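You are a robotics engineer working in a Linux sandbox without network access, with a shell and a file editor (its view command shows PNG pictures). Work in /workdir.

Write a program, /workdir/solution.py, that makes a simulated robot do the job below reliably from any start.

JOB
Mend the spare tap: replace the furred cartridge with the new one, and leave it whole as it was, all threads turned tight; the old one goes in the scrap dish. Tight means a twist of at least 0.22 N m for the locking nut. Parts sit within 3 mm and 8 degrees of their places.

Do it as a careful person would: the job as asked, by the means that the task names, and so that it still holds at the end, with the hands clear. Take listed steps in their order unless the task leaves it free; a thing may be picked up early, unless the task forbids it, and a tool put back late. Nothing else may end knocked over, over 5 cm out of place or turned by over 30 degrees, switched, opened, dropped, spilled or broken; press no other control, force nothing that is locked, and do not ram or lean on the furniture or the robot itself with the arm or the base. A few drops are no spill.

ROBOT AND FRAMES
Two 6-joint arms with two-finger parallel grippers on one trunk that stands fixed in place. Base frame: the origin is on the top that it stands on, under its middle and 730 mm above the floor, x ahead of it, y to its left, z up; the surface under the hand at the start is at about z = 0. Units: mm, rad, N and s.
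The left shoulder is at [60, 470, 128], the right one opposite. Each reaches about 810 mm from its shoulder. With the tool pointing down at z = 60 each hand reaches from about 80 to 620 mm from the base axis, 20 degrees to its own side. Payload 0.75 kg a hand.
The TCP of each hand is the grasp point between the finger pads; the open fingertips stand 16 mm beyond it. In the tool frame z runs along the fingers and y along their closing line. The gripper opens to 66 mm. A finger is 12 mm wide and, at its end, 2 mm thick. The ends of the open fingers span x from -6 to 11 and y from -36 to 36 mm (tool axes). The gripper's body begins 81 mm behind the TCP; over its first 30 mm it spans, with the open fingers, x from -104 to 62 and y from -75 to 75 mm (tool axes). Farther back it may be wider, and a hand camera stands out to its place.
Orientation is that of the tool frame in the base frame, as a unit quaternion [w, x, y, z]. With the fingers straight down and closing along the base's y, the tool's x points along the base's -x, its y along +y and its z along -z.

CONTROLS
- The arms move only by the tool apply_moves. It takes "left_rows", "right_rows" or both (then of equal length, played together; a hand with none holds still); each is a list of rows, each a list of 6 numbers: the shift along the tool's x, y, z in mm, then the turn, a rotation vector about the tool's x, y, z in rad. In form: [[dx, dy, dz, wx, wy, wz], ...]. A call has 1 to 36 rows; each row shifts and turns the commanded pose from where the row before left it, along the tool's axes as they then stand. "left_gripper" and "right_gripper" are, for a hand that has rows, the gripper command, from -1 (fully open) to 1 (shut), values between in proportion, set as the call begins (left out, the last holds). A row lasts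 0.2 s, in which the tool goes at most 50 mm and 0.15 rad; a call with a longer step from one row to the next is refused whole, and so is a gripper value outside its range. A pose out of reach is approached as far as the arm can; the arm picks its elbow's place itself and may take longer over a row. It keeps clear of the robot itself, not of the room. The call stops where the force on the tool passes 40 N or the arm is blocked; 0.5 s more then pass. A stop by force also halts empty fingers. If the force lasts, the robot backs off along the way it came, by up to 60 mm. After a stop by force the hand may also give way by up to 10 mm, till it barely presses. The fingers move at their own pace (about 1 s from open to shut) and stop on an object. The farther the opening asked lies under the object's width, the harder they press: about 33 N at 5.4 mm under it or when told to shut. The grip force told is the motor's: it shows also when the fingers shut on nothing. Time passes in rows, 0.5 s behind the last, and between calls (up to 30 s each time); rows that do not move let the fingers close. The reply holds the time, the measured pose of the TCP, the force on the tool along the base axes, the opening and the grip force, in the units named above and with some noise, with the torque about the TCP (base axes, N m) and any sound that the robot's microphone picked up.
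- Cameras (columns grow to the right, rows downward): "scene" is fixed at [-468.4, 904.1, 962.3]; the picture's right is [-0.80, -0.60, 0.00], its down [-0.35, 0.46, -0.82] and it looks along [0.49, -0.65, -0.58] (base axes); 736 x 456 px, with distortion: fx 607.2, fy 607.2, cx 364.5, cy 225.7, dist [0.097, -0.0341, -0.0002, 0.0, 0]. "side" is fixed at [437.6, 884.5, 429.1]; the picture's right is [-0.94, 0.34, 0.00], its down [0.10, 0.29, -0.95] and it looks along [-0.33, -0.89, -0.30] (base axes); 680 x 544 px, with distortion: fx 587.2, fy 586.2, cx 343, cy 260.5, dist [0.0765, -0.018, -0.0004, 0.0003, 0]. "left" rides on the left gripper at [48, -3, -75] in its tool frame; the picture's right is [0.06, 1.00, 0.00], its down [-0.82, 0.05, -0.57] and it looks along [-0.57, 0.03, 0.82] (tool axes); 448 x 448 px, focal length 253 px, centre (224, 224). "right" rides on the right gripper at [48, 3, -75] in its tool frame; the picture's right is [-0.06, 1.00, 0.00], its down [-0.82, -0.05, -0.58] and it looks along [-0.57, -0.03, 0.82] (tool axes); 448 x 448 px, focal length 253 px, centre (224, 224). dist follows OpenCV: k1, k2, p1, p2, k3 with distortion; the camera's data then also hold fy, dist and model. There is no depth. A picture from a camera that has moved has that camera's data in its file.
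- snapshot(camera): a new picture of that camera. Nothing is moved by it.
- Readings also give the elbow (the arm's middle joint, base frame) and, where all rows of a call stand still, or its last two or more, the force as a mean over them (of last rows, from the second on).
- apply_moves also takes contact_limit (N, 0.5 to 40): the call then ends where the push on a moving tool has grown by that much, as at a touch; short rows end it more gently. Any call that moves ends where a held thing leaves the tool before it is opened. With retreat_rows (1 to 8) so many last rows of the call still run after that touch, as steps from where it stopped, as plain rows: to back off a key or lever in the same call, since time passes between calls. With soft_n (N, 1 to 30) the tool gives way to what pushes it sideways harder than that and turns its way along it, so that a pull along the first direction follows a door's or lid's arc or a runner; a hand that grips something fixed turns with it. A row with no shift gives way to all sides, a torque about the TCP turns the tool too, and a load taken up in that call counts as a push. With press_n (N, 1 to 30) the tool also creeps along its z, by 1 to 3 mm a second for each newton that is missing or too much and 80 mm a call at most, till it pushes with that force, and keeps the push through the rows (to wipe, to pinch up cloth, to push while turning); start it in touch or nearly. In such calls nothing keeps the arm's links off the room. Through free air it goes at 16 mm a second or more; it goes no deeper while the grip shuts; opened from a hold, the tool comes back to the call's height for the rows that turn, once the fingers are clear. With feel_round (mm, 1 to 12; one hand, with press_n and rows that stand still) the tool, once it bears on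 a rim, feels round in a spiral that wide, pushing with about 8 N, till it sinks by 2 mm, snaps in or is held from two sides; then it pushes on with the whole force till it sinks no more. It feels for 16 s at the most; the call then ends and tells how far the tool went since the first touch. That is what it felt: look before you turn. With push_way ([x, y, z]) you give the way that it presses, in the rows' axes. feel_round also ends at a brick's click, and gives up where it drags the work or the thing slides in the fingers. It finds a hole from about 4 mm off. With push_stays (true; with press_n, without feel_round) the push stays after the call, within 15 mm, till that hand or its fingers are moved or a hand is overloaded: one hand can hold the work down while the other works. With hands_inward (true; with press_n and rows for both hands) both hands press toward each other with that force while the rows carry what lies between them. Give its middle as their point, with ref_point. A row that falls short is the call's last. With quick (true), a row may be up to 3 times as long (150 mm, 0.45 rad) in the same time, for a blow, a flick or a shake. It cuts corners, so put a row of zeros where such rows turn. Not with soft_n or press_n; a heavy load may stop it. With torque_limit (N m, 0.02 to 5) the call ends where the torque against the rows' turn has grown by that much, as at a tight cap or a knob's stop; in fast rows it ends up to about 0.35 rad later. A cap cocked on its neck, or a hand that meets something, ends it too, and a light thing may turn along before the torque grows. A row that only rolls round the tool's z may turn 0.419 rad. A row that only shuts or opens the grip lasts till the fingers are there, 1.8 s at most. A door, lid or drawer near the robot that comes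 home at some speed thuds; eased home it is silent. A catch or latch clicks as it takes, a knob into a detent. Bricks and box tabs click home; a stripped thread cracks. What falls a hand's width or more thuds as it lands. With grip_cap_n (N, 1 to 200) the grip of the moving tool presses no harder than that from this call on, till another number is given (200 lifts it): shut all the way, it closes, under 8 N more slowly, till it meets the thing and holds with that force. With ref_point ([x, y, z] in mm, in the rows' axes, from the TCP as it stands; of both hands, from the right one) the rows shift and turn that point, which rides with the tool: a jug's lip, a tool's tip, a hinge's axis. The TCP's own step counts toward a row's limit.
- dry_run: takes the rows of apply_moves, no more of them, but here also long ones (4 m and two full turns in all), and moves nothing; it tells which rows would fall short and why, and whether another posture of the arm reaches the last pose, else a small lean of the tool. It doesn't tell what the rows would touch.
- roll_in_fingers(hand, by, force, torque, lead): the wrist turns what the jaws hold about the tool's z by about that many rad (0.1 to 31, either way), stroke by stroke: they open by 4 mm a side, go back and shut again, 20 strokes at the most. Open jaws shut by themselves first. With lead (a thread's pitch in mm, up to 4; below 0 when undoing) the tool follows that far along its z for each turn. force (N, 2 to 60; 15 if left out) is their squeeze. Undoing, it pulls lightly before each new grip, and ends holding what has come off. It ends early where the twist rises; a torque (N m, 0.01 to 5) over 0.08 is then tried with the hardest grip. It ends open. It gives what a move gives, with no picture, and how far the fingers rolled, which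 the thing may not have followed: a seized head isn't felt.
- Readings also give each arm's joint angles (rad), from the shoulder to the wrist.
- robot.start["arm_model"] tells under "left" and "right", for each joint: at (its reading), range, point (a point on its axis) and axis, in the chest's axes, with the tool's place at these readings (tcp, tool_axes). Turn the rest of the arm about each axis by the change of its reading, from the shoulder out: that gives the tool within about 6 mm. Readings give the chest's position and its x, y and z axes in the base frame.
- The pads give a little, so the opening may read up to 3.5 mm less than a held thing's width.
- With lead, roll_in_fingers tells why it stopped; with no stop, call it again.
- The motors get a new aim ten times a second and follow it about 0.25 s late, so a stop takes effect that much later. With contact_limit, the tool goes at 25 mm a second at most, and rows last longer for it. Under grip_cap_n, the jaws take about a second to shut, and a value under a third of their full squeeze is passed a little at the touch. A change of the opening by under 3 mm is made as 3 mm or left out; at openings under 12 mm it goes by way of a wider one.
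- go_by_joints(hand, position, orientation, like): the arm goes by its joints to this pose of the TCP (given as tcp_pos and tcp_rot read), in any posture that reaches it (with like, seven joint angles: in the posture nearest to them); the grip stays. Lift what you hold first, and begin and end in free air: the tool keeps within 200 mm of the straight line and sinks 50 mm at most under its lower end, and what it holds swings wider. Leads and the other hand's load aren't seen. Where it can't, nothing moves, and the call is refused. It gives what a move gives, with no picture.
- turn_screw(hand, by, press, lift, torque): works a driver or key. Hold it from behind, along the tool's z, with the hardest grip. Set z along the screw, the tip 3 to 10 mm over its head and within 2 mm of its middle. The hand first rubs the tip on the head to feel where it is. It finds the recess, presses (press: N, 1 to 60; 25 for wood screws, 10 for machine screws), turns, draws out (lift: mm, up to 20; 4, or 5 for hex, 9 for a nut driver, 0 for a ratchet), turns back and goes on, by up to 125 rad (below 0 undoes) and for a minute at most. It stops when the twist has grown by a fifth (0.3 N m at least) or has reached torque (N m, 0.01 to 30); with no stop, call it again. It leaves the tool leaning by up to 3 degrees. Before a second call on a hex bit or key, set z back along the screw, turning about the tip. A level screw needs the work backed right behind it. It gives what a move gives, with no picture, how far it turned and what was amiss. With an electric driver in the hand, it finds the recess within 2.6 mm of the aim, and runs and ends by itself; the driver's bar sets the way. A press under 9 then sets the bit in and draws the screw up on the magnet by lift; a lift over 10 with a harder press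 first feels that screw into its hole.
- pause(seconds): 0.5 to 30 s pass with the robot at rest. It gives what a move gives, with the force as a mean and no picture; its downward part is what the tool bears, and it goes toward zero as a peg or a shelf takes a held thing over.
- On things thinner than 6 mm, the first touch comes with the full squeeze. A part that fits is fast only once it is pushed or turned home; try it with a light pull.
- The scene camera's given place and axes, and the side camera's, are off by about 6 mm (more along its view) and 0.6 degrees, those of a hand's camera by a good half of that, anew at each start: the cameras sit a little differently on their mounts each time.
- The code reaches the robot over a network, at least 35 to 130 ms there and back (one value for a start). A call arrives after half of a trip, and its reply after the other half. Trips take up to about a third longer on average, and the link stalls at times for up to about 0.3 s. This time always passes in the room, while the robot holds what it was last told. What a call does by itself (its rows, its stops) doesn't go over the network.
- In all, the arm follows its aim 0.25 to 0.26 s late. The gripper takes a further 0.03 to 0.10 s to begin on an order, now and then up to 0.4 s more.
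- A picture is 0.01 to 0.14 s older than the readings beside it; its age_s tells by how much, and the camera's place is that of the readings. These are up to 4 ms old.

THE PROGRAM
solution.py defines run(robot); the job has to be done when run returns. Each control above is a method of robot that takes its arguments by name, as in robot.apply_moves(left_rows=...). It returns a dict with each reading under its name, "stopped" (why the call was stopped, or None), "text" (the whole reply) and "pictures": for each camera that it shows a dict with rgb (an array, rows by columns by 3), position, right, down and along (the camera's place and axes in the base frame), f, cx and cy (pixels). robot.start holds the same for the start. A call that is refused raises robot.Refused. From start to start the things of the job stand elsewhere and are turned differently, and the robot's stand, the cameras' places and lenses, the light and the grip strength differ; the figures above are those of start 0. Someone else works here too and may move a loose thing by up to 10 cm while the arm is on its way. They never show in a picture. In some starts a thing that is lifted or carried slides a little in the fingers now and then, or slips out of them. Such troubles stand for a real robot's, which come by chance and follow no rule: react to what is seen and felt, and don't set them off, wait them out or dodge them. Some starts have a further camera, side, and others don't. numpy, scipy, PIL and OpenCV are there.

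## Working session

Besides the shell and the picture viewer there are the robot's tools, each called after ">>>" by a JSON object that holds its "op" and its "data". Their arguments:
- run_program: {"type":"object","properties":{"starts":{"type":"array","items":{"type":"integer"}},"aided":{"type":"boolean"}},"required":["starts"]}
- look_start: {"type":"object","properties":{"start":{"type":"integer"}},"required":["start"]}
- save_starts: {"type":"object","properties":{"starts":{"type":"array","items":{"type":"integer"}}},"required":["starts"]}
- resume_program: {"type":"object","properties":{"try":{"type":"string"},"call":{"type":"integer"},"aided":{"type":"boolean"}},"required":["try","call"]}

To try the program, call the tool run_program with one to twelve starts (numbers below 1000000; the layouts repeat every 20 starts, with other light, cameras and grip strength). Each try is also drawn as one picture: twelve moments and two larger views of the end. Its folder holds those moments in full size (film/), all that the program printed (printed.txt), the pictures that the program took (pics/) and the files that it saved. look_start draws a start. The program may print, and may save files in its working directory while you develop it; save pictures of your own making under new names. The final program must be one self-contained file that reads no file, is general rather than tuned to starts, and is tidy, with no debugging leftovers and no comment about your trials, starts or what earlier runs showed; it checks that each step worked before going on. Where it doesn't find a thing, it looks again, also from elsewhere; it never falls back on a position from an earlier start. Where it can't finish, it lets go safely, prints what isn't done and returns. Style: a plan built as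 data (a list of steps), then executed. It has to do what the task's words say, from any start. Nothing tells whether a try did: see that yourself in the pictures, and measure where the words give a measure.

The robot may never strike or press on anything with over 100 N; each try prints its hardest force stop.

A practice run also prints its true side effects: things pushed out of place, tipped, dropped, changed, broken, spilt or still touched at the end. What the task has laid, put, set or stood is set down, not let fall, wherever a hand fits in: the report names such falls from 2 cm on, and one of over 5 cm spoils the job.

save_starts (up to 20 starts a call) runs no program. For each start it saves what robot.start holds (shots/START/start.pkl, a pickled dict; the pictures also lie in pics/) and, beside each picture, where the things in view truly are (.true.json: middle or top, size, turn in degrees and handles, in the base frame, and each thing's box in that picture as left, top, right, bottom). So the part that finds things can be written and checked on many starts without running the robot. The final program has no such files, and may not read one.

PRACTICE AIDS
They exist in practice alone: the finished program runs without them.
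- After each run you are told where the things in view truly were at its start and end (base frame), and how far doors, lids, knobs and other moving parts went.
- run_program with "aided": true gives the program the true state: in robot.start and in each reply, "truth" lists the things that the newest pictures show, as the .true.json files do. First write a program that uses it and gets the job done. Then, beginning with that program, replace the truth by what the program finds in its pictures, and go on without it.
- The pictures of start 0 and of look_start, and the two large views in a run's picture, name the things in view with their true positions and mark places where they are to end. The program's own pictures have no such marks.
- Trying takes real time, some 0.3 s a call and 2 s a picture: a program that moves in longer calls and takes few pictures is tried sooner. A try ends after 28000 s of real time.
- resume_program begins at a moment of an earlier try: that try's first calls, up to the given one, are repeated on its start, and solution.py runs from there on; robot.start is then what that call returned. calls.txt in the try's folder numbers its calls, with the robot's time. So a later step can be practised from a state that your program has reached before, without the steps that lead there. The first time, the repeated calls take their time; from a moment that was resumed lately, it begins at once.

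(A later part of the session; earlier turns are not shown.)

```bash
cd /workdir && cat src/e_sight.py src/f_bench.py
```

```text
# ---------------------------------------------------------------- seeing the parts

CLEAR, FAINT = 0.26, 0.12  # least scores of a part's rings, and of its whole contour


def is_colour(rgb, colour):
    red, blue = warmth(rgb), warmth(rgb[..., ::-1])
    return {"grey": (abs(red) < 0.2) & (abs(blue) < 0.25), "brass": blue < -0.7, "blue": blue - red > 0.5,
            "brown": red > 0.08}[colour]


def outline(rings, toward):
    """Points and tangents of rings (radius, height, degrees that show on each side of the heading `toward`)."""
    radius, height, angle = np.array([(r, z, a) for r, z, arc in rings for a in span(arc - 1, 18 / np.sqrt(r))]).T
    cos, sin = np.cos(radians(angle) + toward), np.sin(radians(angle) + toward)
    return np.c_[radius * cos, radius * sin, height], np.c_[-sin, cos, 0 * sin]


@cache
def contour(profile, spacing):
    """A round body's edges for an eye on its +x side. A hole, which tells top from bottom, counts threefold.

    Gives points, tangents, two planes for each point, and before how many of them the eye has to be.
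    """
    corners = np.array([(0, profile[0][1]), *profile, (0, profile[-1][1])], float)
    sides, rows = unit(np.diff(corners, axis=0)), []
    for (radius, z), top, below, above in zip(corners[1:], corners[2:, 1], sides, sides[1:]):
        weight = 3 if z in corners[[0, -1], 1] and 6 < radius < 13 else 1
        for angle in np.linspace(0, 2 * pi, int(2 * pi * radius * weight / spacing) + 4, endpoint=False):
            out = rot_z(angle)[:, 0]
            point = radius * out + z * UP
            planes = [(*normal, -normal @ point) for normal in (dz * out - dr * UP for dr, dz in (below, above))]
            rows.append((point, np.cross(UP, out), planes, 1 + (below[0] * above[1] < below[1] * above[0])))
        for height, side in product(np.arange(z + 2, top - 2, spacing), (-1, 1)):
            rows.append(((0.17 * radius, 0.985 * side * radius, height), UP, [(1, 0, 0, -2.5 * radius)] * 2, 1))
    return [np.array(column) for column in zip(*rows)]


class Sight:
    """Measures parts in a picture by laying their outlines on its edges."""

    def __init__(self, shot):
        self.shot, self.camera = shot, shot.camera()
        self.rgb, self.mask = shot.rgb.astype(np.float32), unhidden(shot)
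        gy, gx = np.gradient(cv2.GaussianBlur(np.log(self.rgb + 25), (0, 0), 0.9), axis=(0, 1))
        crest = cv2.dilate((gx * gx + gy * gy).sum(-1), np.ones((5, 5), np.uint8))
        # An edge is a vector at twice its normal's angle, of length 1 on the crest of a clear one.
        edges = np.dstack([(gx * gx - gy * gy).sum(-1), (2 * gx * gy).sum(-1)])
        edges *= (self.mask / (crest + 0.035 ** 2))[..., None]
        self.edges = cache(lambda blur: cv2.GaussianBlur(edges, (0, 0), blur) if blur else edges)

    def covers(self, points):
        return visible(self.shot, points, self.mask) & (norm(points - self.camera.p, axis=-1) < 430)

    def on_edges(self, points, tangents, blur):
        """How well each point lies on an edge; as complex numbers, its pixel and its direction squared."""
        pixels = self.camera.project(points)
        along = ((self.camera.project(points + tangents) - pixels) @ [1, 1j]) ** 2
        along /= np.abs(along) + 1e-3
        edges = sample(self.edges(blur), pixels, cv2.BORDER_CONSTANT)
        return -edges[..., 0] * along.real - edges[..., 1] * along.imag, pixels @ [1, 1j], along

    def match(self, points, tangents, blur=0.0):
        """How well each row of points lies on edges: about 0.1 by chance, over 0.3 on a part."""
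        return self.on_edges(points, tangents, blur)[0].mean(-1)

    def match_contour(self, part, feet, axes, blur, spacing):
        """As `match`, for a part in each of these poses. Edges on one side or of one direction count less."""
        points, tangents, planes, needed = contour(part.profile, spacing)
        R = frames(axes, self.camera.p - feet).swapaxes(1, 2)
        eye = np.c_[np.einsum("nij,nj->ni", R, self.camera.p - feet), np.ones(len(feet))]
        shows = np.sum(eye @ planes.transpose(1, 2, 0) > 0, axis=0) >= needed
        weights = shows / shows.sum(1, keepdims=True)
        scores, pixels, along = self.on_edges(feet[:, None] + points @ R, tangents @ R, blur)
        scores, outward = scores * weights, pixels - np.sum(pixels * weights, 1, keepdims=True)
        lopsided = np.abs(np.sum(scores * along, 1)) + np.abs(np.sum(scores * outward / (np.abs(outward) + 1e-3), 1))
        return scores.sum(1) - lopsided / 2

    def shows_marks(self, part, feet, axes):
        """Whether the colours are right for a part in each of these poses."""
        R, right = frames(axes, self.camera.p - feet).swapaxes(1, 2), True
        for *ring, colour in part.marks:
            pixels = self.camera.project(feet[:, None] + outline([ring], 0)[0][::5] @ R)
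            right &= is_colour(sample(self.rgb, pixels), colour).mean(1) > 0.25
        return right

    def settle(self, rings, foot, R, reach, pivot=None, axis=UP):
        """The best fit (score, foot, orientation) of rings near a pose.

        reach: how far to seek along x, y and z, and how far to tilt about `axis` through `pivot`.
        """
        points, tangents = (rows @ R.T for rows in outline(rings, heading((self.camera.p - foot) @ R)))
        pivot = foot if pivot is None else pivot
        pixel = norm(foot + rings[0][1] * R[:, 2] - self.camera.p) / self.camera.f
        steps = (3 * pixel, 3 * pixel, 5 * pixel, radians(4))
        trials = lattice(*[span(far, step) for far, step in zip(reach, steps)])
        for blur, shrink in ((2.0, 0.5), (1.0, 0.25), (0, 0.12), (0, 0.06), (0, 0)):
            tilts = Rotation.from_rotvec(-trials[:, 3:] * axis).as_matrix()
            scores = self.match(pivot + (foot - pivot + trials[:, None, :3] + points) @ tilts, tangents @ tilts, blur)
            best = trials[np.argmax(scores - 3 * trials[:, 3] ** 2)]
            trials = best + lattice(*[span(2 * (far > 0), 1) * step * shrink for far, step in zip(reach, steps)])
        tilt = expm(best[3] * axis)
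        return scores.max(), pivot + tilt @ (foot - pivot + best[:3]), tilt @ R

    def patch(self, points):
        """Mask of the pixels that a convex body covers."""
        mask = np.zeros(self.rgb.shape[:2], np.uint8)
        corners = cv2.convexHull(np.round(self.camera.project(points) * 16).astype(np.int32))
        return cv2.fillConvexPoly(mask, corners, 1, shift=4) > 0

    def rib_turn(self, foot, R):
        """How far the new cartridge is turned from R, if its white rib faces the camera; else None."""
        def cylinder(radius, low, high):
            return self.patch(foot + outline([(radius, low, 180), (radius, high, 180)], 0)[0] @ R.T)

        wall = cylinder(14.5, 1, 37) & ~cylinder(12, 37, 43) & (self.mask > 0)
        blue = warmth(self.rgb[..., ::-1]) - warmth(self.rgb)
        light = np.log(self.rgb[..., :2].sum(-1) + 6)
        pale, bright = 2 - 4 * blue / max(np.median(blue[wall]), 0.5), 5 * (light - np.median(light[wall])) - 2
        white = (np.clip(pale, -1, 1) + np.clip(bright, -1, 1)) / 2
        turns = heading((foot - self.camera.p) @ R) + radians(span(75, 1))
        ribs = [self.patch(foot + RIB @ (R @ rot_z(turn)).T) & wall for turn in turns]
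        scores = gaussian_filter1d([white[rib].sum() for rib in ribs], 2.0, mode="nearest")
        best = scores.argmax()
        dbg("rib", best - 75, scores[best].round(), ribs[best].sum())  #D
        return wrap(turns[best]) if scores[best] > max(0.25 * ribs[best].sum(), 30) and abs(best - 75) < 53 else None

    def lever_pose(self, foot, R):
        """The lever's pose by its dots, if they show near the pose that is given; else None."""
        dots = find_dots(self.shot, foot + LEVER_DOTS[0, 2] * R[:, 2], 18, R[:, 2])
        if dots is None:
            return None
        rays = self.camera.ray(dots)
        rays /= -(rays @ R[:, 2])[:, None]
        red, blue = self.camera.p + rays * norm(LEVER_DOTS[1] - LEVER_DOTS[0]) / norm(rays[1] - rays[0])
        R = R @ rot_z(heading((blue - red) @ R))
        return red - R @ LEVER_DOTS[0], R

    def pose(self, part, foot, R, *search):
        """The pose of a part near the one that is given, sought as by `settle`; None if it is not seen."""
        if part.handle:
            pose = self.lever_pose(foot, R)
            log_pose(self, part, 1, pose)  #D
            return pose
        score, foot, R = self.settle(part.rings, foot, R, *search)
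        turn = self.rib_turn(foot, R) if part.ribbed else None
        log_pose(self, part, score, (foot, R @ rot_z(turn or 0)))  #D
        return (foot, R @ rot_z(turn or 0)) if score > CLEAR else None


class Search:
    """Finds a part, however it lies, in several pictures at once. A pose is its middle and its axis."""

    def __init__(self, part, sights):
        self.part, self.sights = part, sights

    def vote(self, measure, middles, axes, *options):
        """The sum of a measure over the pictures that cover each pose, and the number of those."""
        total, count = np.zeros(len(middles)), np.zeros(len(middles))
        for sight in self.sights:
            seen = np.flatnonzero(sight.covers(middles))
            count[seen] += 1
            for rows in (seen[first:first + 2000] for first in range(0, len(seen), 2000)):
                feet = middles[rows] - axes[rows] * self.part.height / 2
                total[rows] += measure(sight, self.part, feet, axes[rows], *options)
        return total, count

    def plausible(self, middles, axes):
        right, count = self.vote(Sight.shows_marks, middles, axes)
        return right > count / 2

    def scores(self, middles, axes, blur, spacing):
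        total, count = self.vote(Sight.match_contour, middles, axes, blur, spacing)
        return total / (count + 0.5)

    def refine(self, middle, axis):
        moves = lattice(*[(-1, 0, 1)] * 5)
        for blur, step in ((2, 4), (2, 3), (1.3, 2.5), (1.3, 2), (0.8, 1.3), (0.8, 1), (0, 0.6), (0, 0.4)):
            tilts = moves[:, 3:] @ frames(axis, self.sights[0].camera.p - middle).T[:2]
            middles, axes = middle + step * moves[:, :3], unit(axis + step * tilts / 25)
            scores = self.scores(middles, axes, blur, 4)
            middle, axis = middles[scores.argmax()], axes[scores.argmax()]
        return scores.max(), middle, axis

    def best(self, middles, axes):
        """The pose that fits best, at or close by one of these; None if none is borne out."""
        keep = self.plausible(middles, axes)
        middles, axes = middles[keep], axes[keep]
        scores, fits = self.scores(middles, axes, 2, 7), []
        while len(fits) < 10 and scores.max(initial=0) > 0:
            middle, axis = middles[scores.argmax()], axes[scores.argmax()]
            fits.append(self.refine(middle, axis))
            scores[(norm(middles - middle, axis=1) < 15) & (axes @ axis > 0.6)] = 0
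        fits.sort(key=lambda fit: -fit[0])
        dbg("search", self.part.name, [s.shot.index for s in self.sights], len(middles), " | ".join(f"{f[0]:.2f} {f[1]} t{np.degrees(np.arccos(f[2][2])):.0f}" for f in fits[:3]))  #D
        return next((fit[1:] for fit in fits if fit[0] > FAINT and self.plausible(fit[1][None], fit[2][None])), None)

    def orientation(self, middle, axis):
        """The part's orientation about this axis, by its handle if it has one; None if that does not show."""
        turns = frames(axis, np.array([1, 0.1, 0.1])) @ np.array([rot_z(turn) for turn in radians(range(360))])
        if not self.part.handle:
            return turns[0]
        points = middle + (HANDLE_EDGES - self.part.height / 2 * UP) @ turns.swapaxes(1, 2)
        scores = np.mean([sight.match(points, turns[:, None, :, 1], 1.0) for sight in self.sights], 0)
        dbg("handle", scores.max().round(2))  #D
        return turns[scores.argmax()] if scores.max() > FAINT else None


# ---------------------------------------------------------------- what stands where

# An obstacle is a box and a margin round it, at a place.
MAST = ((0, 0, 0, 0, 0, 1000), 45)
SPOUT = ((0, 0, 0, 115, 50, 115), 14)
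DISH_WALLS = [((-43, 43, y, y, 0, DISH[5]), 3) for y in (-53, 53)] + [((x, x, -53, 53, 0, DISH[5]), 3) for x in (-43, 43)]
LEAFLET = [((160 + z / 1.8, 400, -80, 600, 0, z + 45), 0) for z in range(0, 230, 45)]  # it leans back behind the board
# The way from a fallen part: how far back along the tool, and how far up from there.
FETCH_WAY = [(0, 0), (25, 0), (50, 0), (50, 35), (50, 70), (50, 105)]
MEETING_PLACES = [(x, y, z) for x in (270, 200) for y in (0, 90, -90) for z in (340, 400)]


def hand_points(gap):
    """Points on the hand's outside, in the tool frame."""
    fingers = [(x * (1 + (16 - z) / 100), side * (gap / 2 + 3 + 0.42 * (16 - z)), z)
               for x in (-7, 11) for side in (-1, 1) for z in (16, 0, -20, -40, -60, -80)]
    body = [(x, y, -81) for x in np.linspace(-104, 62, 7) for y in np.linspace(-75, 75, 7)]
    return np.array(fingers + body + [(x, y, -65) for x in (40, 75) for y in (-22, 22)], float)


def beside(points, place, box):
    """How far points lie from a box, as seen from above."""
    x, y, _ = ((points - at_height(place, 0)) @ rot_z(place[2])).T
    return np.hypot(x - np.clip(x, *box[:2]), y - np.clip(y, *box[2:4]))


def clearance(points, obstacles, from_above=False):
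    """How far each point lies from the nearest obstacle."""
    least, z = np.inf, points[:, 2]
    for place, box, margin in obstacles:
        aside = beside(points, place, box) - margin
        least = np.minimum(least, aside if from_above else np.max([aside, z - box[5], box[4] - z], 0))
    return least


class Bench:
    """What is known of the things' places, and which hand can take a part from one to another."""

    def __init__(self, arms):
        self.arms = arms
        self.parts = make_parts()
        self.survey = self.dish = None

    def on_axis(self, z):
        return at_height(self.survey.tap, z)

    def stack(self, but=None):
        """The parts on the tap, the uppermost first."""
        return [part for part in self.parts.values() if part.where == "tap" and part is not but]

    def tap_top(self, but=None):
        return max([NECK_TOP] + [part.foot[2] + part.height for part in self.stack(but)])

    def grounded(self, points):
        """The points, each put down on what lies under it."""
        points = np.array(points) * [1, 1, 0]
        for place, box, z in ((self.survey.board, BOARD, BOARD_TOP), (self.survey.tap, PLATE, PLATE[5]),
                              (self.dish, DISH, DISH[4])):
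            points[beside(points, place, box) == 0, 2] = z
        return points

    def obstacles(self, but=None, tap=True):
        found = [((0, 0, 0), *MAST)]
        if self.survey is not None:
            found += [(self.survey.board, *step) for step in LEAFLET]
        if tap:
            found += [(self.survey.tap, *body) for body in (((0, 0, 0, 0, 0, self.tap_top()), 27), SPOUT, (PLATE, 0))]
        if self.dish is not None:
            found += [(self.dish, *wall) for wall in DISH_WALLS]
        for part in self.parts.values():
            if part is not but and part.where in ("board", "dish"):
                place, top = at_height(part.foot, part.yaw), part.foot[2] + part.height
                found += [(place, (0, 0, 0, 0, 0, top), part.radius), (place, (0, 0, 0, part.handle, 0, top), 12)]
        return found

    def resting_poses(self, part, places):
        """The middles and axes of the ways in which a part can rest at these places, the tap included."""
        ways = [(UP, part.height / 2)] + [(rot_z(turn)[:, 0], part.radius) for turn in np.arange(16) * pi / 8]
        if part.joint != "key":
            ways.append((-UP, part.height / 2))
        ground = self.grounded(places)
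        ground = ground[clearance(ground + 12 * UP, self.obstacles(part)) > 0]
        middles = [ground + height * UP for _, height in ways]
        axes = [np.tile(axis, (len(ground), 1)) for axis, _ in ways]
        if norm((places - self.on_axis(0))[:, :2], axis=1).min() < 5:
            middles += [self.on_axis(part.seat + part.height / 2 + rise) for rise in range(0, 50, 4)]
            axes += [UP for _ in range(0, 50, 4)]
        return np.vstack(middles), np.vstack(axes)

    def travel_height(self, a, b, hang, but=None):
        """The height at which the TCP may go from a to b with something that hangs so far under it."""
        near_tap = norm(np.linspace(a[:2], b[:2], 30) - self.survey.tap[:2], axis=1).min() < 170
        return (self.tap_top(but) if near_tap else 115.0) + hang + 14

    @staticmethod
    def room(arm, p, R, obstacles, gap=Arm.OPENING):
        """How easily a hand takes a pose: 1 with room and reach to spare, 0 or less not at all."""
        return min(clearance(p + hand_points(gap) @ R.T, obstacles).min() / 12, arm.ease(p, R))

    def ease(self, arm, part, foot, R, where):
        """How easily the tool, turned as R, gets at a part that stands at `foot`, on the scale of `room`."""
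        p = foot + part.hold * UP
        return min(self.room(arm, p, R, self.obstacles(part, tap=where != "tap"), part.opening),
                   arm.ease(foot + (part.height + 30) * UP, R),
                   arm.ease(at_height(p, self.travel_height(p, p, part.hold, part)), R, exact=False))

    def route(self, part, goal):
        """The hand, its grip on the part, and where, at which place and how turned it will leave the part.

        Where no grip serves at both ends, the part is first put down within reach of a better one.
        Gives None if no usual grip gets at it.
        """
        def first_ease(hold):
            return self.ease(hold[0], part, part.foot, part.R @ hold[1], part.where)

        holds = [(arm, grip) for grip in part.grips for arm in self.arms]
        best, route = 0, None
        for rank, hold in enumerate(holds):
            ease = first_ease(hold) - 0.005 * rank
            if ease > best + 0.05:
                last_ease, foot, yaw = self.end_pose([hold], part, goal)
                if min(ease, last_ease) > best:
                    best, route = min(ease, last_ease), (*hold, goal, foot, yaw)
        if best < 0.2 and goal != "board":
            first = max(holds + [(arm, rot_z(pi) @ grip) for arm, grip in holds], key=first_ease)
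            second = max(holds, key=lambda hold: self.end_pose([hold], part, goal)[0])
            ease, foot, yaw = self.end_pose([first, second], part, "board")
            if min(ease, first_ease(first), self.end_pose([second], part, goal)[0]) > best + 0.1:
                route = (*first, "board", foot, yaw)
        dbg("ease", best)  #D
        return route

    def end_pose(self, holds, part, goal):
        """The ease, place and yaw of the easiest pose in which each of these holds can leave a part at its goal."""
        yaw, obstacles = self.survey.tap[2], self.obstacles(part) + [(self.dish, DISH, 0)]
        if goal == "tap":
            ends = [(self.on_axis(part.seat), yaw)]
        elif goal == "dish":
            ends = [(at_height(self.dish, DISH[4]), part.yaw + turn) for turn in radians(ANY_SIDE)]
        else:
            spots = placed(self.survey.board, lattice(np.arange(-90, 61, 15), span(260, 10), [BOARD_TOP]))
            spots = spots[beside(spots + (part.handle + 30) * rot_z(yaw)[:, 1], self.survey.board, BOARD) == 0]
            ends = [(foot, yaw) for foot in sorted(spots, key=lambda foot: norm(foot - self.on_axis(0)))]
        best = (0, None, None)
        for foot, yaw in ends:
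            body = foot + np.linspace(0, part.handle, 4)[:, None] * rot_z(yaw)[:, 1]
            free = clearance(body, obstacles, from_above=True).min() - part.radius
            ease = min(free / 35, 1) if goal == "board" else 1
            for arm, grip in holds:
                if ease > best[0] + 0.05:
                    ease = min(ease, self.ease(arm, part, foot, rot_z(yaw) @ grip, goal))
            if ease > best[0] + 0.05:
                best = ease, foot, yaw
            if ease > 0.9:
                break
        return best

    def any_grip(self, part):
        """The hand, and its TCP and orientation in the part's frame, to take up a part however it lies."""
        obstacles, hand = self.obstacles(part), hand_points(part.narrow_opening)
        options = []
        for lean, side in product(range(-165, 181, 15), part.sides):
            grip = grips([side], lean)[0]
            R = part.R @ grip
            if R[2, 2] > -0.64 or abs(R[2, 1]) > 0.45:
                continue
            tcp = (part.wall + 4 * part.R[2, 2]) * UP - 9 * grip[:, 2]
            p = part.foot + part.R @ tcp
            way = p + np.array([-back * R[:, 2] + up * UP for back, up in FETCH_WAY])
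            points = (way[:, None] + hand @ R.T).reshape(-1, 3)
            room = min(clearance(points, obstacles).min() / 8, (points - self.grounded(points))[:, 2].min() / 3,
                       1 if abs(lean) < 40 else self.second_grip(part, tcp, grip)[0], 1)
            if room > 0:
                options += [(min(room, arm.ease(p, R), arm.ease(way[2], R)) + 0.3 * R[2, 2] ** 2, arm, tcp, grip)
                            for arm in self.arms if arm.ease(p, R) > 0 and arm.ease(way[2], R) > 0]
        if not options:
            raise Trouble(f"the {part.name} is out of reach")
        dbg("any grip", len(options), max(o[0] for o in options))  #D
        return max(options, key=lambda option: option[0])[1:]

    @staticmethod
    def second_grip(part, tcp, grip):
        """The room that is left for the other hand on a part that is held so, and that hand's best grip."""
        hand = hand_points(part.opening)
        hand = hand[hand[:, 2] < -30]
        options = [(-1, None)]
        for other in grips(part.sides):
            parallel = abs(other[:, 1] @ grip[:, 1])
            if parallel < 0.55:
                apart = cdist(tcp + hand @ grip.T, part.hold * UP + hand @ other.T).min()
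                options.append((min(apart / 25 - 0.6, 1) - parallel / 5, other))
        return max(options, key=lambda option: option[0])

    def meeting(self, giver, taker, grip):
        """The pose in the air at which both hands get at the held part most easily, the taker by this grip."""
        part, own = giver.held, giver.grasp[1].T
        across = unit(own[:, 2] - grip[:, 2])
        ahead = np.cross(across, own[:, 1])
        local = frames(across, ahead * np.copysign(1, ahead @ own[:, 2]))
        world = frames(unit(taker.shoulder - giver.shoulder), -UP)
        obstacles, options = self.obstacles(), []
        for middle, swing, tip in product(MEETING_PLACES, radians((0, 25, -25)), radians(range(-90, 91, 30))):
            R = rot_z(swing) @ world @ rot_z(tip) @ local.T
            foot = middle - R[:, 2] * part.height / 2
            ease = self.room(giver, *giver.holding(foot, R), obstacles)
            for height in (part.hold, part.height + 70):
                ease = min(ease, self.room(taker, foot + height * R[:, 2], R @ grip, obstacles)) if ease > 0 else 0
            options.append((ease - 0.1 * abs(tip), foot, R))
            if options[-1][0] > 0.9:
                break
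        ease, foot, R = max(options, key=lambda option: option[0])
        dbg("meeting", ease, foot, R[:, 2] * 10)  #D
        if ease <= 0:
            raise Trouble(f"the hands cannot meet at the {part.name}")
        return foot, R
```

```bash
cd /workdir && sed -n 1,300p src/g_job.py
```

```text
# ---------------------------------------------------------------- the job

# Places at which the tap is sought, each with the camera's heading (degrees).
OVERVIEWS = [(195, 20, 0), (140, -20, 0), (260, 20, 0), (195, -20, 60), (195, 20, -60), (195, 200, 0), (195, -200, 0)]
# Calibration views: back and to the left of the tap, height, the wrist's roll, its two leans (degrees).
SURVEY_VIEWS = [(30, 0, 270, 0, 15, 0), (0, 0, 230, 75, 0, 0), (0, 0, 230, 160, 0, 0), (40, 30, 240, 100, -15, -15),
                (0, 0, 230, -75, 0, 0), (0, 0, 230, -160, 0, 0), (40, -30, 240, -100, -15, 15)]
ALL_ROUND = (0, 120, -120, 60, -60, 180)
STROKE = radians(160)
THREAD, STROKE_LEAD = 4.7, 1.33
# Two readings have to pass these twists. They include the wrist's friction, so both lie well over 0.22 N m.
TIGHT, TIGHT_ENOUGH = 0.36, 0.31


class Job(Bench):
    def __init__(self, robot):
        super().__init__([Arm(robot, name) for name in ("left", "right")])
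        self.busy = []

    # -- the steps

    def measure(self):
        """Find the tap and the board, and calibrate both arms on them."""
        for arm in self.arms:
            arm.errors = np.zeros(15)
        self.stand_clear()
        place, shot = self.find_tap()
        self.arms.sort(key=lambda arm: arm is not shot.arm)
        self.survey = Survey(place)
        self.survey.add(shot)
        for arm in self.arms:
            self.engage(arm)
            good = 0
            for view in SURVEY_VIEWS:
                arm.go(*self.survey_pose(arm, *view), within=25, pace=40)
                TAG("survey")  #D
                good += self.survey.add(arm.look())
            if good < len(SURVEY_VIEWS) - 2:
                raise Trouble("the tap is not clear in the pictures")
            if arm is self.arms[0]:
                self.survey.add_board()

    def find_dish(self):
        self.dish = self.seek("dish", self.dish, DISH, RED, 1)

    def find_part(self, name):
        """Look for a part, round where it was and then all over the board, till a close look bears it out."""
        part, sights = self.parts[name], []
        places = placed(self.survey.board, lattice(span(260, 4), span(400, 4), [0]))
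        for shot in self.views(part.foot):
            sights = sights[-2:] + [Sight(shot)]
            pose = len(sights) > 1 and Search(part, sights).best(*self.resting_poses(part, places))
            if pose:
                if self.inspect(part, pose[0]):
                    return
                places = places[norm((places - pose[0])[:, :2], axis=1) > 15]
        raise Trouble(f"the {name} is not to be seen")

    def bring(self, name, goal):
        """Bring a part to the "board", the "dish" or the "tap"; one that is on the tap is fitted anew."""
        part = self.parts[name]
        for _ in range(4):
            if part.where == "lost":
                self.find_part(name)
            if part.where == goal != "tap":
                return
            if part.where == "tap":
                part.foot, part.R = self.on_axis(part.foot[2]), rot_z(self.survey.tap[2])
            rib_unknown = part.ribbed and part.where in ("board", "dish") and not self.find_rib(part)
            route = part.where != "askew" and self.route(part, "board" if rib_unknown else goal)
            if not route:
                self.retrieve(part)
                continue
            arm, grip, stop, foot, yaw = route
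            dbg("ROUTE", part.name, part.where, "->", stop, arm.name, np.degrees([heading(-grip[:, 0]), np.arccos(-grip[2, 2])]), foot, np.degrees(yaw))  #D
            self.pick(arm, part, grip)
            if stop == "tap":
                self.mount(arm, part)
            elif stop == "dish":
                self.find_dish()
                self.set_down(arm, part, stop)
            else:
                self.set_down(arm, part, stop, foot, yaw)
            if stop == goal:
                return
        raise Trouble(f"the {name} does not get there")

    def stand_clear(self):
        for arm in self.arms:
            self.rest(arm)

    def recover(self):
        """Free the hands after a failed step. What one still holds is laid on the board, to be looked for anew."""
        for arm in sorted(self.busy, key=lambda arm: arm.held is not None):
            part = arm.held
            arm.bear(0)
            if part is not None:
                arm.shut()
                part.where, part.foot = "lost", at_height(arm.p, BOARD_TOP)
                arm.hang = part.height + FINGERTIPS
                in_tap = norm((arm.p - self.on_axis(0))[:2]) < 20 and arm.p[2] - arm.hang < self.tap_top()
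                if arm.gap > 5 and (self.fits(arm, part) or not in_tap):
                    self.lay_down(arm, part)
            arm.release(arm.ajar)
            arm.go(*self.within_reach(arm, arm.p - 40 * arm.R[:, 2], arm.R), 5, pace=8)
            self.rise(arm, pace=15)
            arm.open_to(Arm.OPENING)

    # -- moving about

    @staticmethod
    def home(arm, z):
        return at_height(arm.shoulder, z) + [250, -80 * np.sign(arm.shoulder[1]), 0]

    def nearest(self, point):
        """The hand to look at a point with: the one that holds something, or else the nearer one."""
        return min(self.arms, key=lambda arm: (arm.held is None, norm(arm.shoulder - point)))

    def rest(self, arm):
        """Bring a hand up and in front of its own shoulder."""
        p = self.home(arm, 300)
        arm.go(p, down(0), 25, 40, self.way_to(arm, p, down(0)))
        self.busy = [other for other in self.busy if other is not arm]

    def engage(self, arm):
        """Make this the only hand over the board."""
        for other in self.busy:
            if other is not arm:
                self.rest(other)
        self.busy = [arm]

    def within_reach(self, arm, p, R):
        """The pose, drawn toward the hand's home as far as the arm needs."""
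        home = self.home(arm, p[2])
        return next(((at, R) for at in np.linspace(p, home, 25) if arm.solve_near(at, R) is not None), (home, down(0)))

    def way_to(self, arm, p, R):
        """The corners of the way up, across and down to a pose."""
        if self.survey is None or norm((p - arm.p)[:2]) < 12 and norm(logm(R @ arm.R.T)) < 0.3:
            return []
        z = self.travel_height(arm.p, p, arm.hang)
        return [self.within_reach(arm, at_height(at, z), tool) for at, tool in ((arm.p, arm.R), (p, R)) if at[2] < z - 4]

    def travel(self, arm, p, R, within):
        self.engage(arm)
        arm.go(p, R, within, via=self.way_to(arm, p, R))

    def rise(self, arm, pace):
        z = self.travel_height(arm.p, arm.p, arm.hang)
        if arm.p[2] < z:
            arm.go(*self.within_reach(arm, at_height(arm.p, z), arm.R), 5, pace)

    # -- looking

    def survey_pose(self, arm, back, left, z, roll, pitch, lean):
        """A calibration pose, drawn back toward the shoulder as far as the arm needs."""
        outward = unit(self.on_axis(0) - at_height(arm.shoulder, 0))
        aside = np.cross(UP, outward)
        R = expm(radians(pitch) * aside + radians(lean) * outward) @ down(heading(outward) + radians(roll))
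        for further in range(0, 300, 15):
            p = self.on_axis(z) - (back + further) * outward + left * aside
            if arm.ease(p, R) > 0:
                return p, R
        raise Trouble("the tap is out of reach")

    def look_at(self, arm, point, R, z):
        """A picture of a point, past whatever the hand holds, with the tool turned as R and at the height z."""
        seat, turn = arm.mount
        p = point - R @ seat
        rays = [R @ turn @ [aside, -0.4, 1] for aside in ((0,) if arm.held is None else (-0.5, 0.5))]
        places = sorted((p + ray * (z - p[2]) / ray[2] for ray in rays), key=lambda at: norm(at - arm.shoulder))
        for share in np.arange(0, 1, 0.04):
            for p in places:
                p = p + share * (self.home(arm, z) - p)
                if self.room(arm, p, R, self.obstacles(tap=False)) > 0:
                    self.travel(arm, p, R, 6)
                    return arm.look()
        raise Trouble("there is no room to look from")

    def find_tap(self):
        """The tap's rough place and a picture of it: its lever's dots are sought, and then seen from right above."""
        def look(place, yaw):
            point = at_height(place, LEVER_TOP)
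            TAG("overview")  #D
            shot = self.look_at(self.nearest(point), point, down(radians(yaw)), 330)
            dots = find_dots(shot, point, 250)
            if dots is None:
                return None, shot
            red, blue = shot.camera().on_plane(dots, point)
            dbg("dots", red, np.degrees(heading(blue - red)))  #D
            return np.r_[(red - rot_z(heading(blue - red)) @ LEVER_DOTS[0])[:2], heading(blue - red)], shot

        for *place, yaw in OVERVIEWS:
            first, shot = look(place, yaw)
            if first is not None:
                second, shot = look(first, yaw)
                if second is not None and norm((second - first)[:2]) < 45 and abs(wrap(second[2] - first[2])) < 0.4:
                    return second, shot
        raise Trouble("the tap is not to be seen")

    def views(self, near):
        """Wide pictures: of the place `near`, or without one those of the survey, and then of all the board."""
        points = list(placed(self.survey.board, [(0, y, BOARD_TOP) for y in (-200, 0, 200)]))
        if near is None:
            yield from (view["shot"] for view in self.survey.views[::-1])
        else:
            points.insert(0, at_height(near, BOARD_TOP))
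        for point in points:
            arm = self.nearest(point)
            for turn in radians((0, 100, -100)):
                TAG("wide")  #D
                yield self.look_at(arm, point, down(heading(point - arm.shoulder) + turn), 240)

    def seek(self, name, near, *shape):
        """The place of the plate or the dish, once a picture bears out the one before it."""
        shots = []
        for shot in self.views(near):
            shots.append(shot)
            place = find_rectangle(shots, *shape)
            if place is not None and near is not None and norm((place - near)[:2]) < 10:
                return place
            near = place
        raise Trouble(f"the {name} is not to be seen")

    def close_views(self, part, middle, first):
        """Close pictures of a place from all sides that leave room for a hand, beginning at the heading `first`."""
        obstacles = self.obstacles(part)
        arms = sorted(self.arms, key=lambda arm: norm(arm.shoulder - middle))
        for turn in ALL_ROUND:
            for arm, height, lean in product(arms, (60, 90, 120), (15, 0)):
                p, R = middle + height * UP, rot_z(first) @ grips([turn], lean)[0]
                aloft = at_height(p, self.travel_height(p, p, FINGERTIPS))
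                if self.room(arm, p, R, obstacles) > 0 and arm.ease(aloft, R, exact=False) > 0:
                    self.travel(arm, p, R, 4)
                    TAG("inspect " + part.name)  #D
                    yield Sight(arm.look())
                    break

    def inspect(self, part, near):
        """Look closely whether a part is at this place, and how it stands or lies there."""
        outward = heading(near - self.nearest(near).shoulder)
        search = Search(part, list(islice(self.close_views(part, near, outward), 3)))
        middles, axes = self.resting_poses(part, near + lattice(span(18, 3), span(18, 3), [0]))
        if part.handle:
            top_shows = any(find_dots(sight.shot, near, 35) is not None for sight in search.sights)
            right_way = axes[:, 2] >= 0 if top_shows else axes[:, 2] <= 0
            middles, axes = middles[right_way], axes[right_way]
        pose = search.best(middles, axes)
        R = pose and search.orientation(*pose)
        if R is None:
            return False
        foot = pose[0] - pose[1] * part.height / 2
        on_tap = norm((foot - self.on_axis(0))[:2]) < 8 and foot[2] > part.seat - 8
        ground = foot[2] if on_tap else self.grounded([pose[0]])[0, 2]
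        where = "tap" if on_tap else "dish" if beside(pose[0], self.dish, DISH) == 0 else "board"
        if R[2, 2] > np.cos(radians(11)) and abs(foot[2] - ground) < 7:
            guess = at_height(pose[0], ground), rot_z(heading(R[:, 0]))
            fits = [sight.pose(part, *guess, (6, 6, 6 * on_tap, 0)) for sight in search.sights]
            if not any(fits):
                return False
            foot, R = next(fit for fit in fits if fit)
            foot = foot if on_tap else at_height(foot, ground)
        elif where != "dish" or part.name != "old cartridge" or pose[0][2] > DISH[4] + part.radius + 4:
            where = "askew"
        part.where, part.foot, part.R = where, foot, R
        dbg("FOUND", part.name, where, foot, R[:, 2] * 10, LAST.get(NAMES[part.name]))  #D
        return True

    def find_rib(self, part):
        """Look round a standing cartridge till its rib shows. Tells whether it did."""
        for sight in self.close_views(part, part.middle, part.yaw):
            self.sight_part(part, sight.shot)
            if sight.rib_turn(part.foot, part.R) is not None:
                return True
        return False

    def sight_tap(self, shot):
        """Place the tap anew by its plate and its top. Tells whether that top is as it should be."""
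        plate, sight, stack = self.survey.follow(shot), Sight(shot), self.stack()
        if stack:
            pose = sight.pose(stack[0], self.on_axis(stack[0].foot[2]), rot_z(self.survey.tap[2]), (5, 5, 0, 0))
        else:
            score, *pose = sight.settle(NECK_RINGS, self.on_axis(0), np.eye(3), (5, 5, 0, 0))
            dbg("neck", round(score, 2), pose[0])  #D
            pose = pose if score > CLEAR else None
        dbg("tap", self.survey.tap * [1, 1, 57.3], None if pose is None else pose[0] - self.on_axis(0))  #D
        if pose is not None:
            self.survey.tap = np.r_[pose[0][:2], self.survey.tap[2]]
        elif not plate:
            place = self.seek("tap", self.survey.tap, PLATE, WOOD, -1, self.survey.tap[2])
            if norm((place - self.survey.tap)[:2]) > 8:
                self.survey.tap = place
                raise Trouble("the tap is not where it was")
        return pose is not None

    def sight_part(self, part, shot):
        """Bring the place of a part that stands under the hand up to date."""
        if part.where == "tap":
            pose = (self.on_axis(0), rot_z(self.survey.tap[2])) if self.sight_tap(shot) else None
        else:
```

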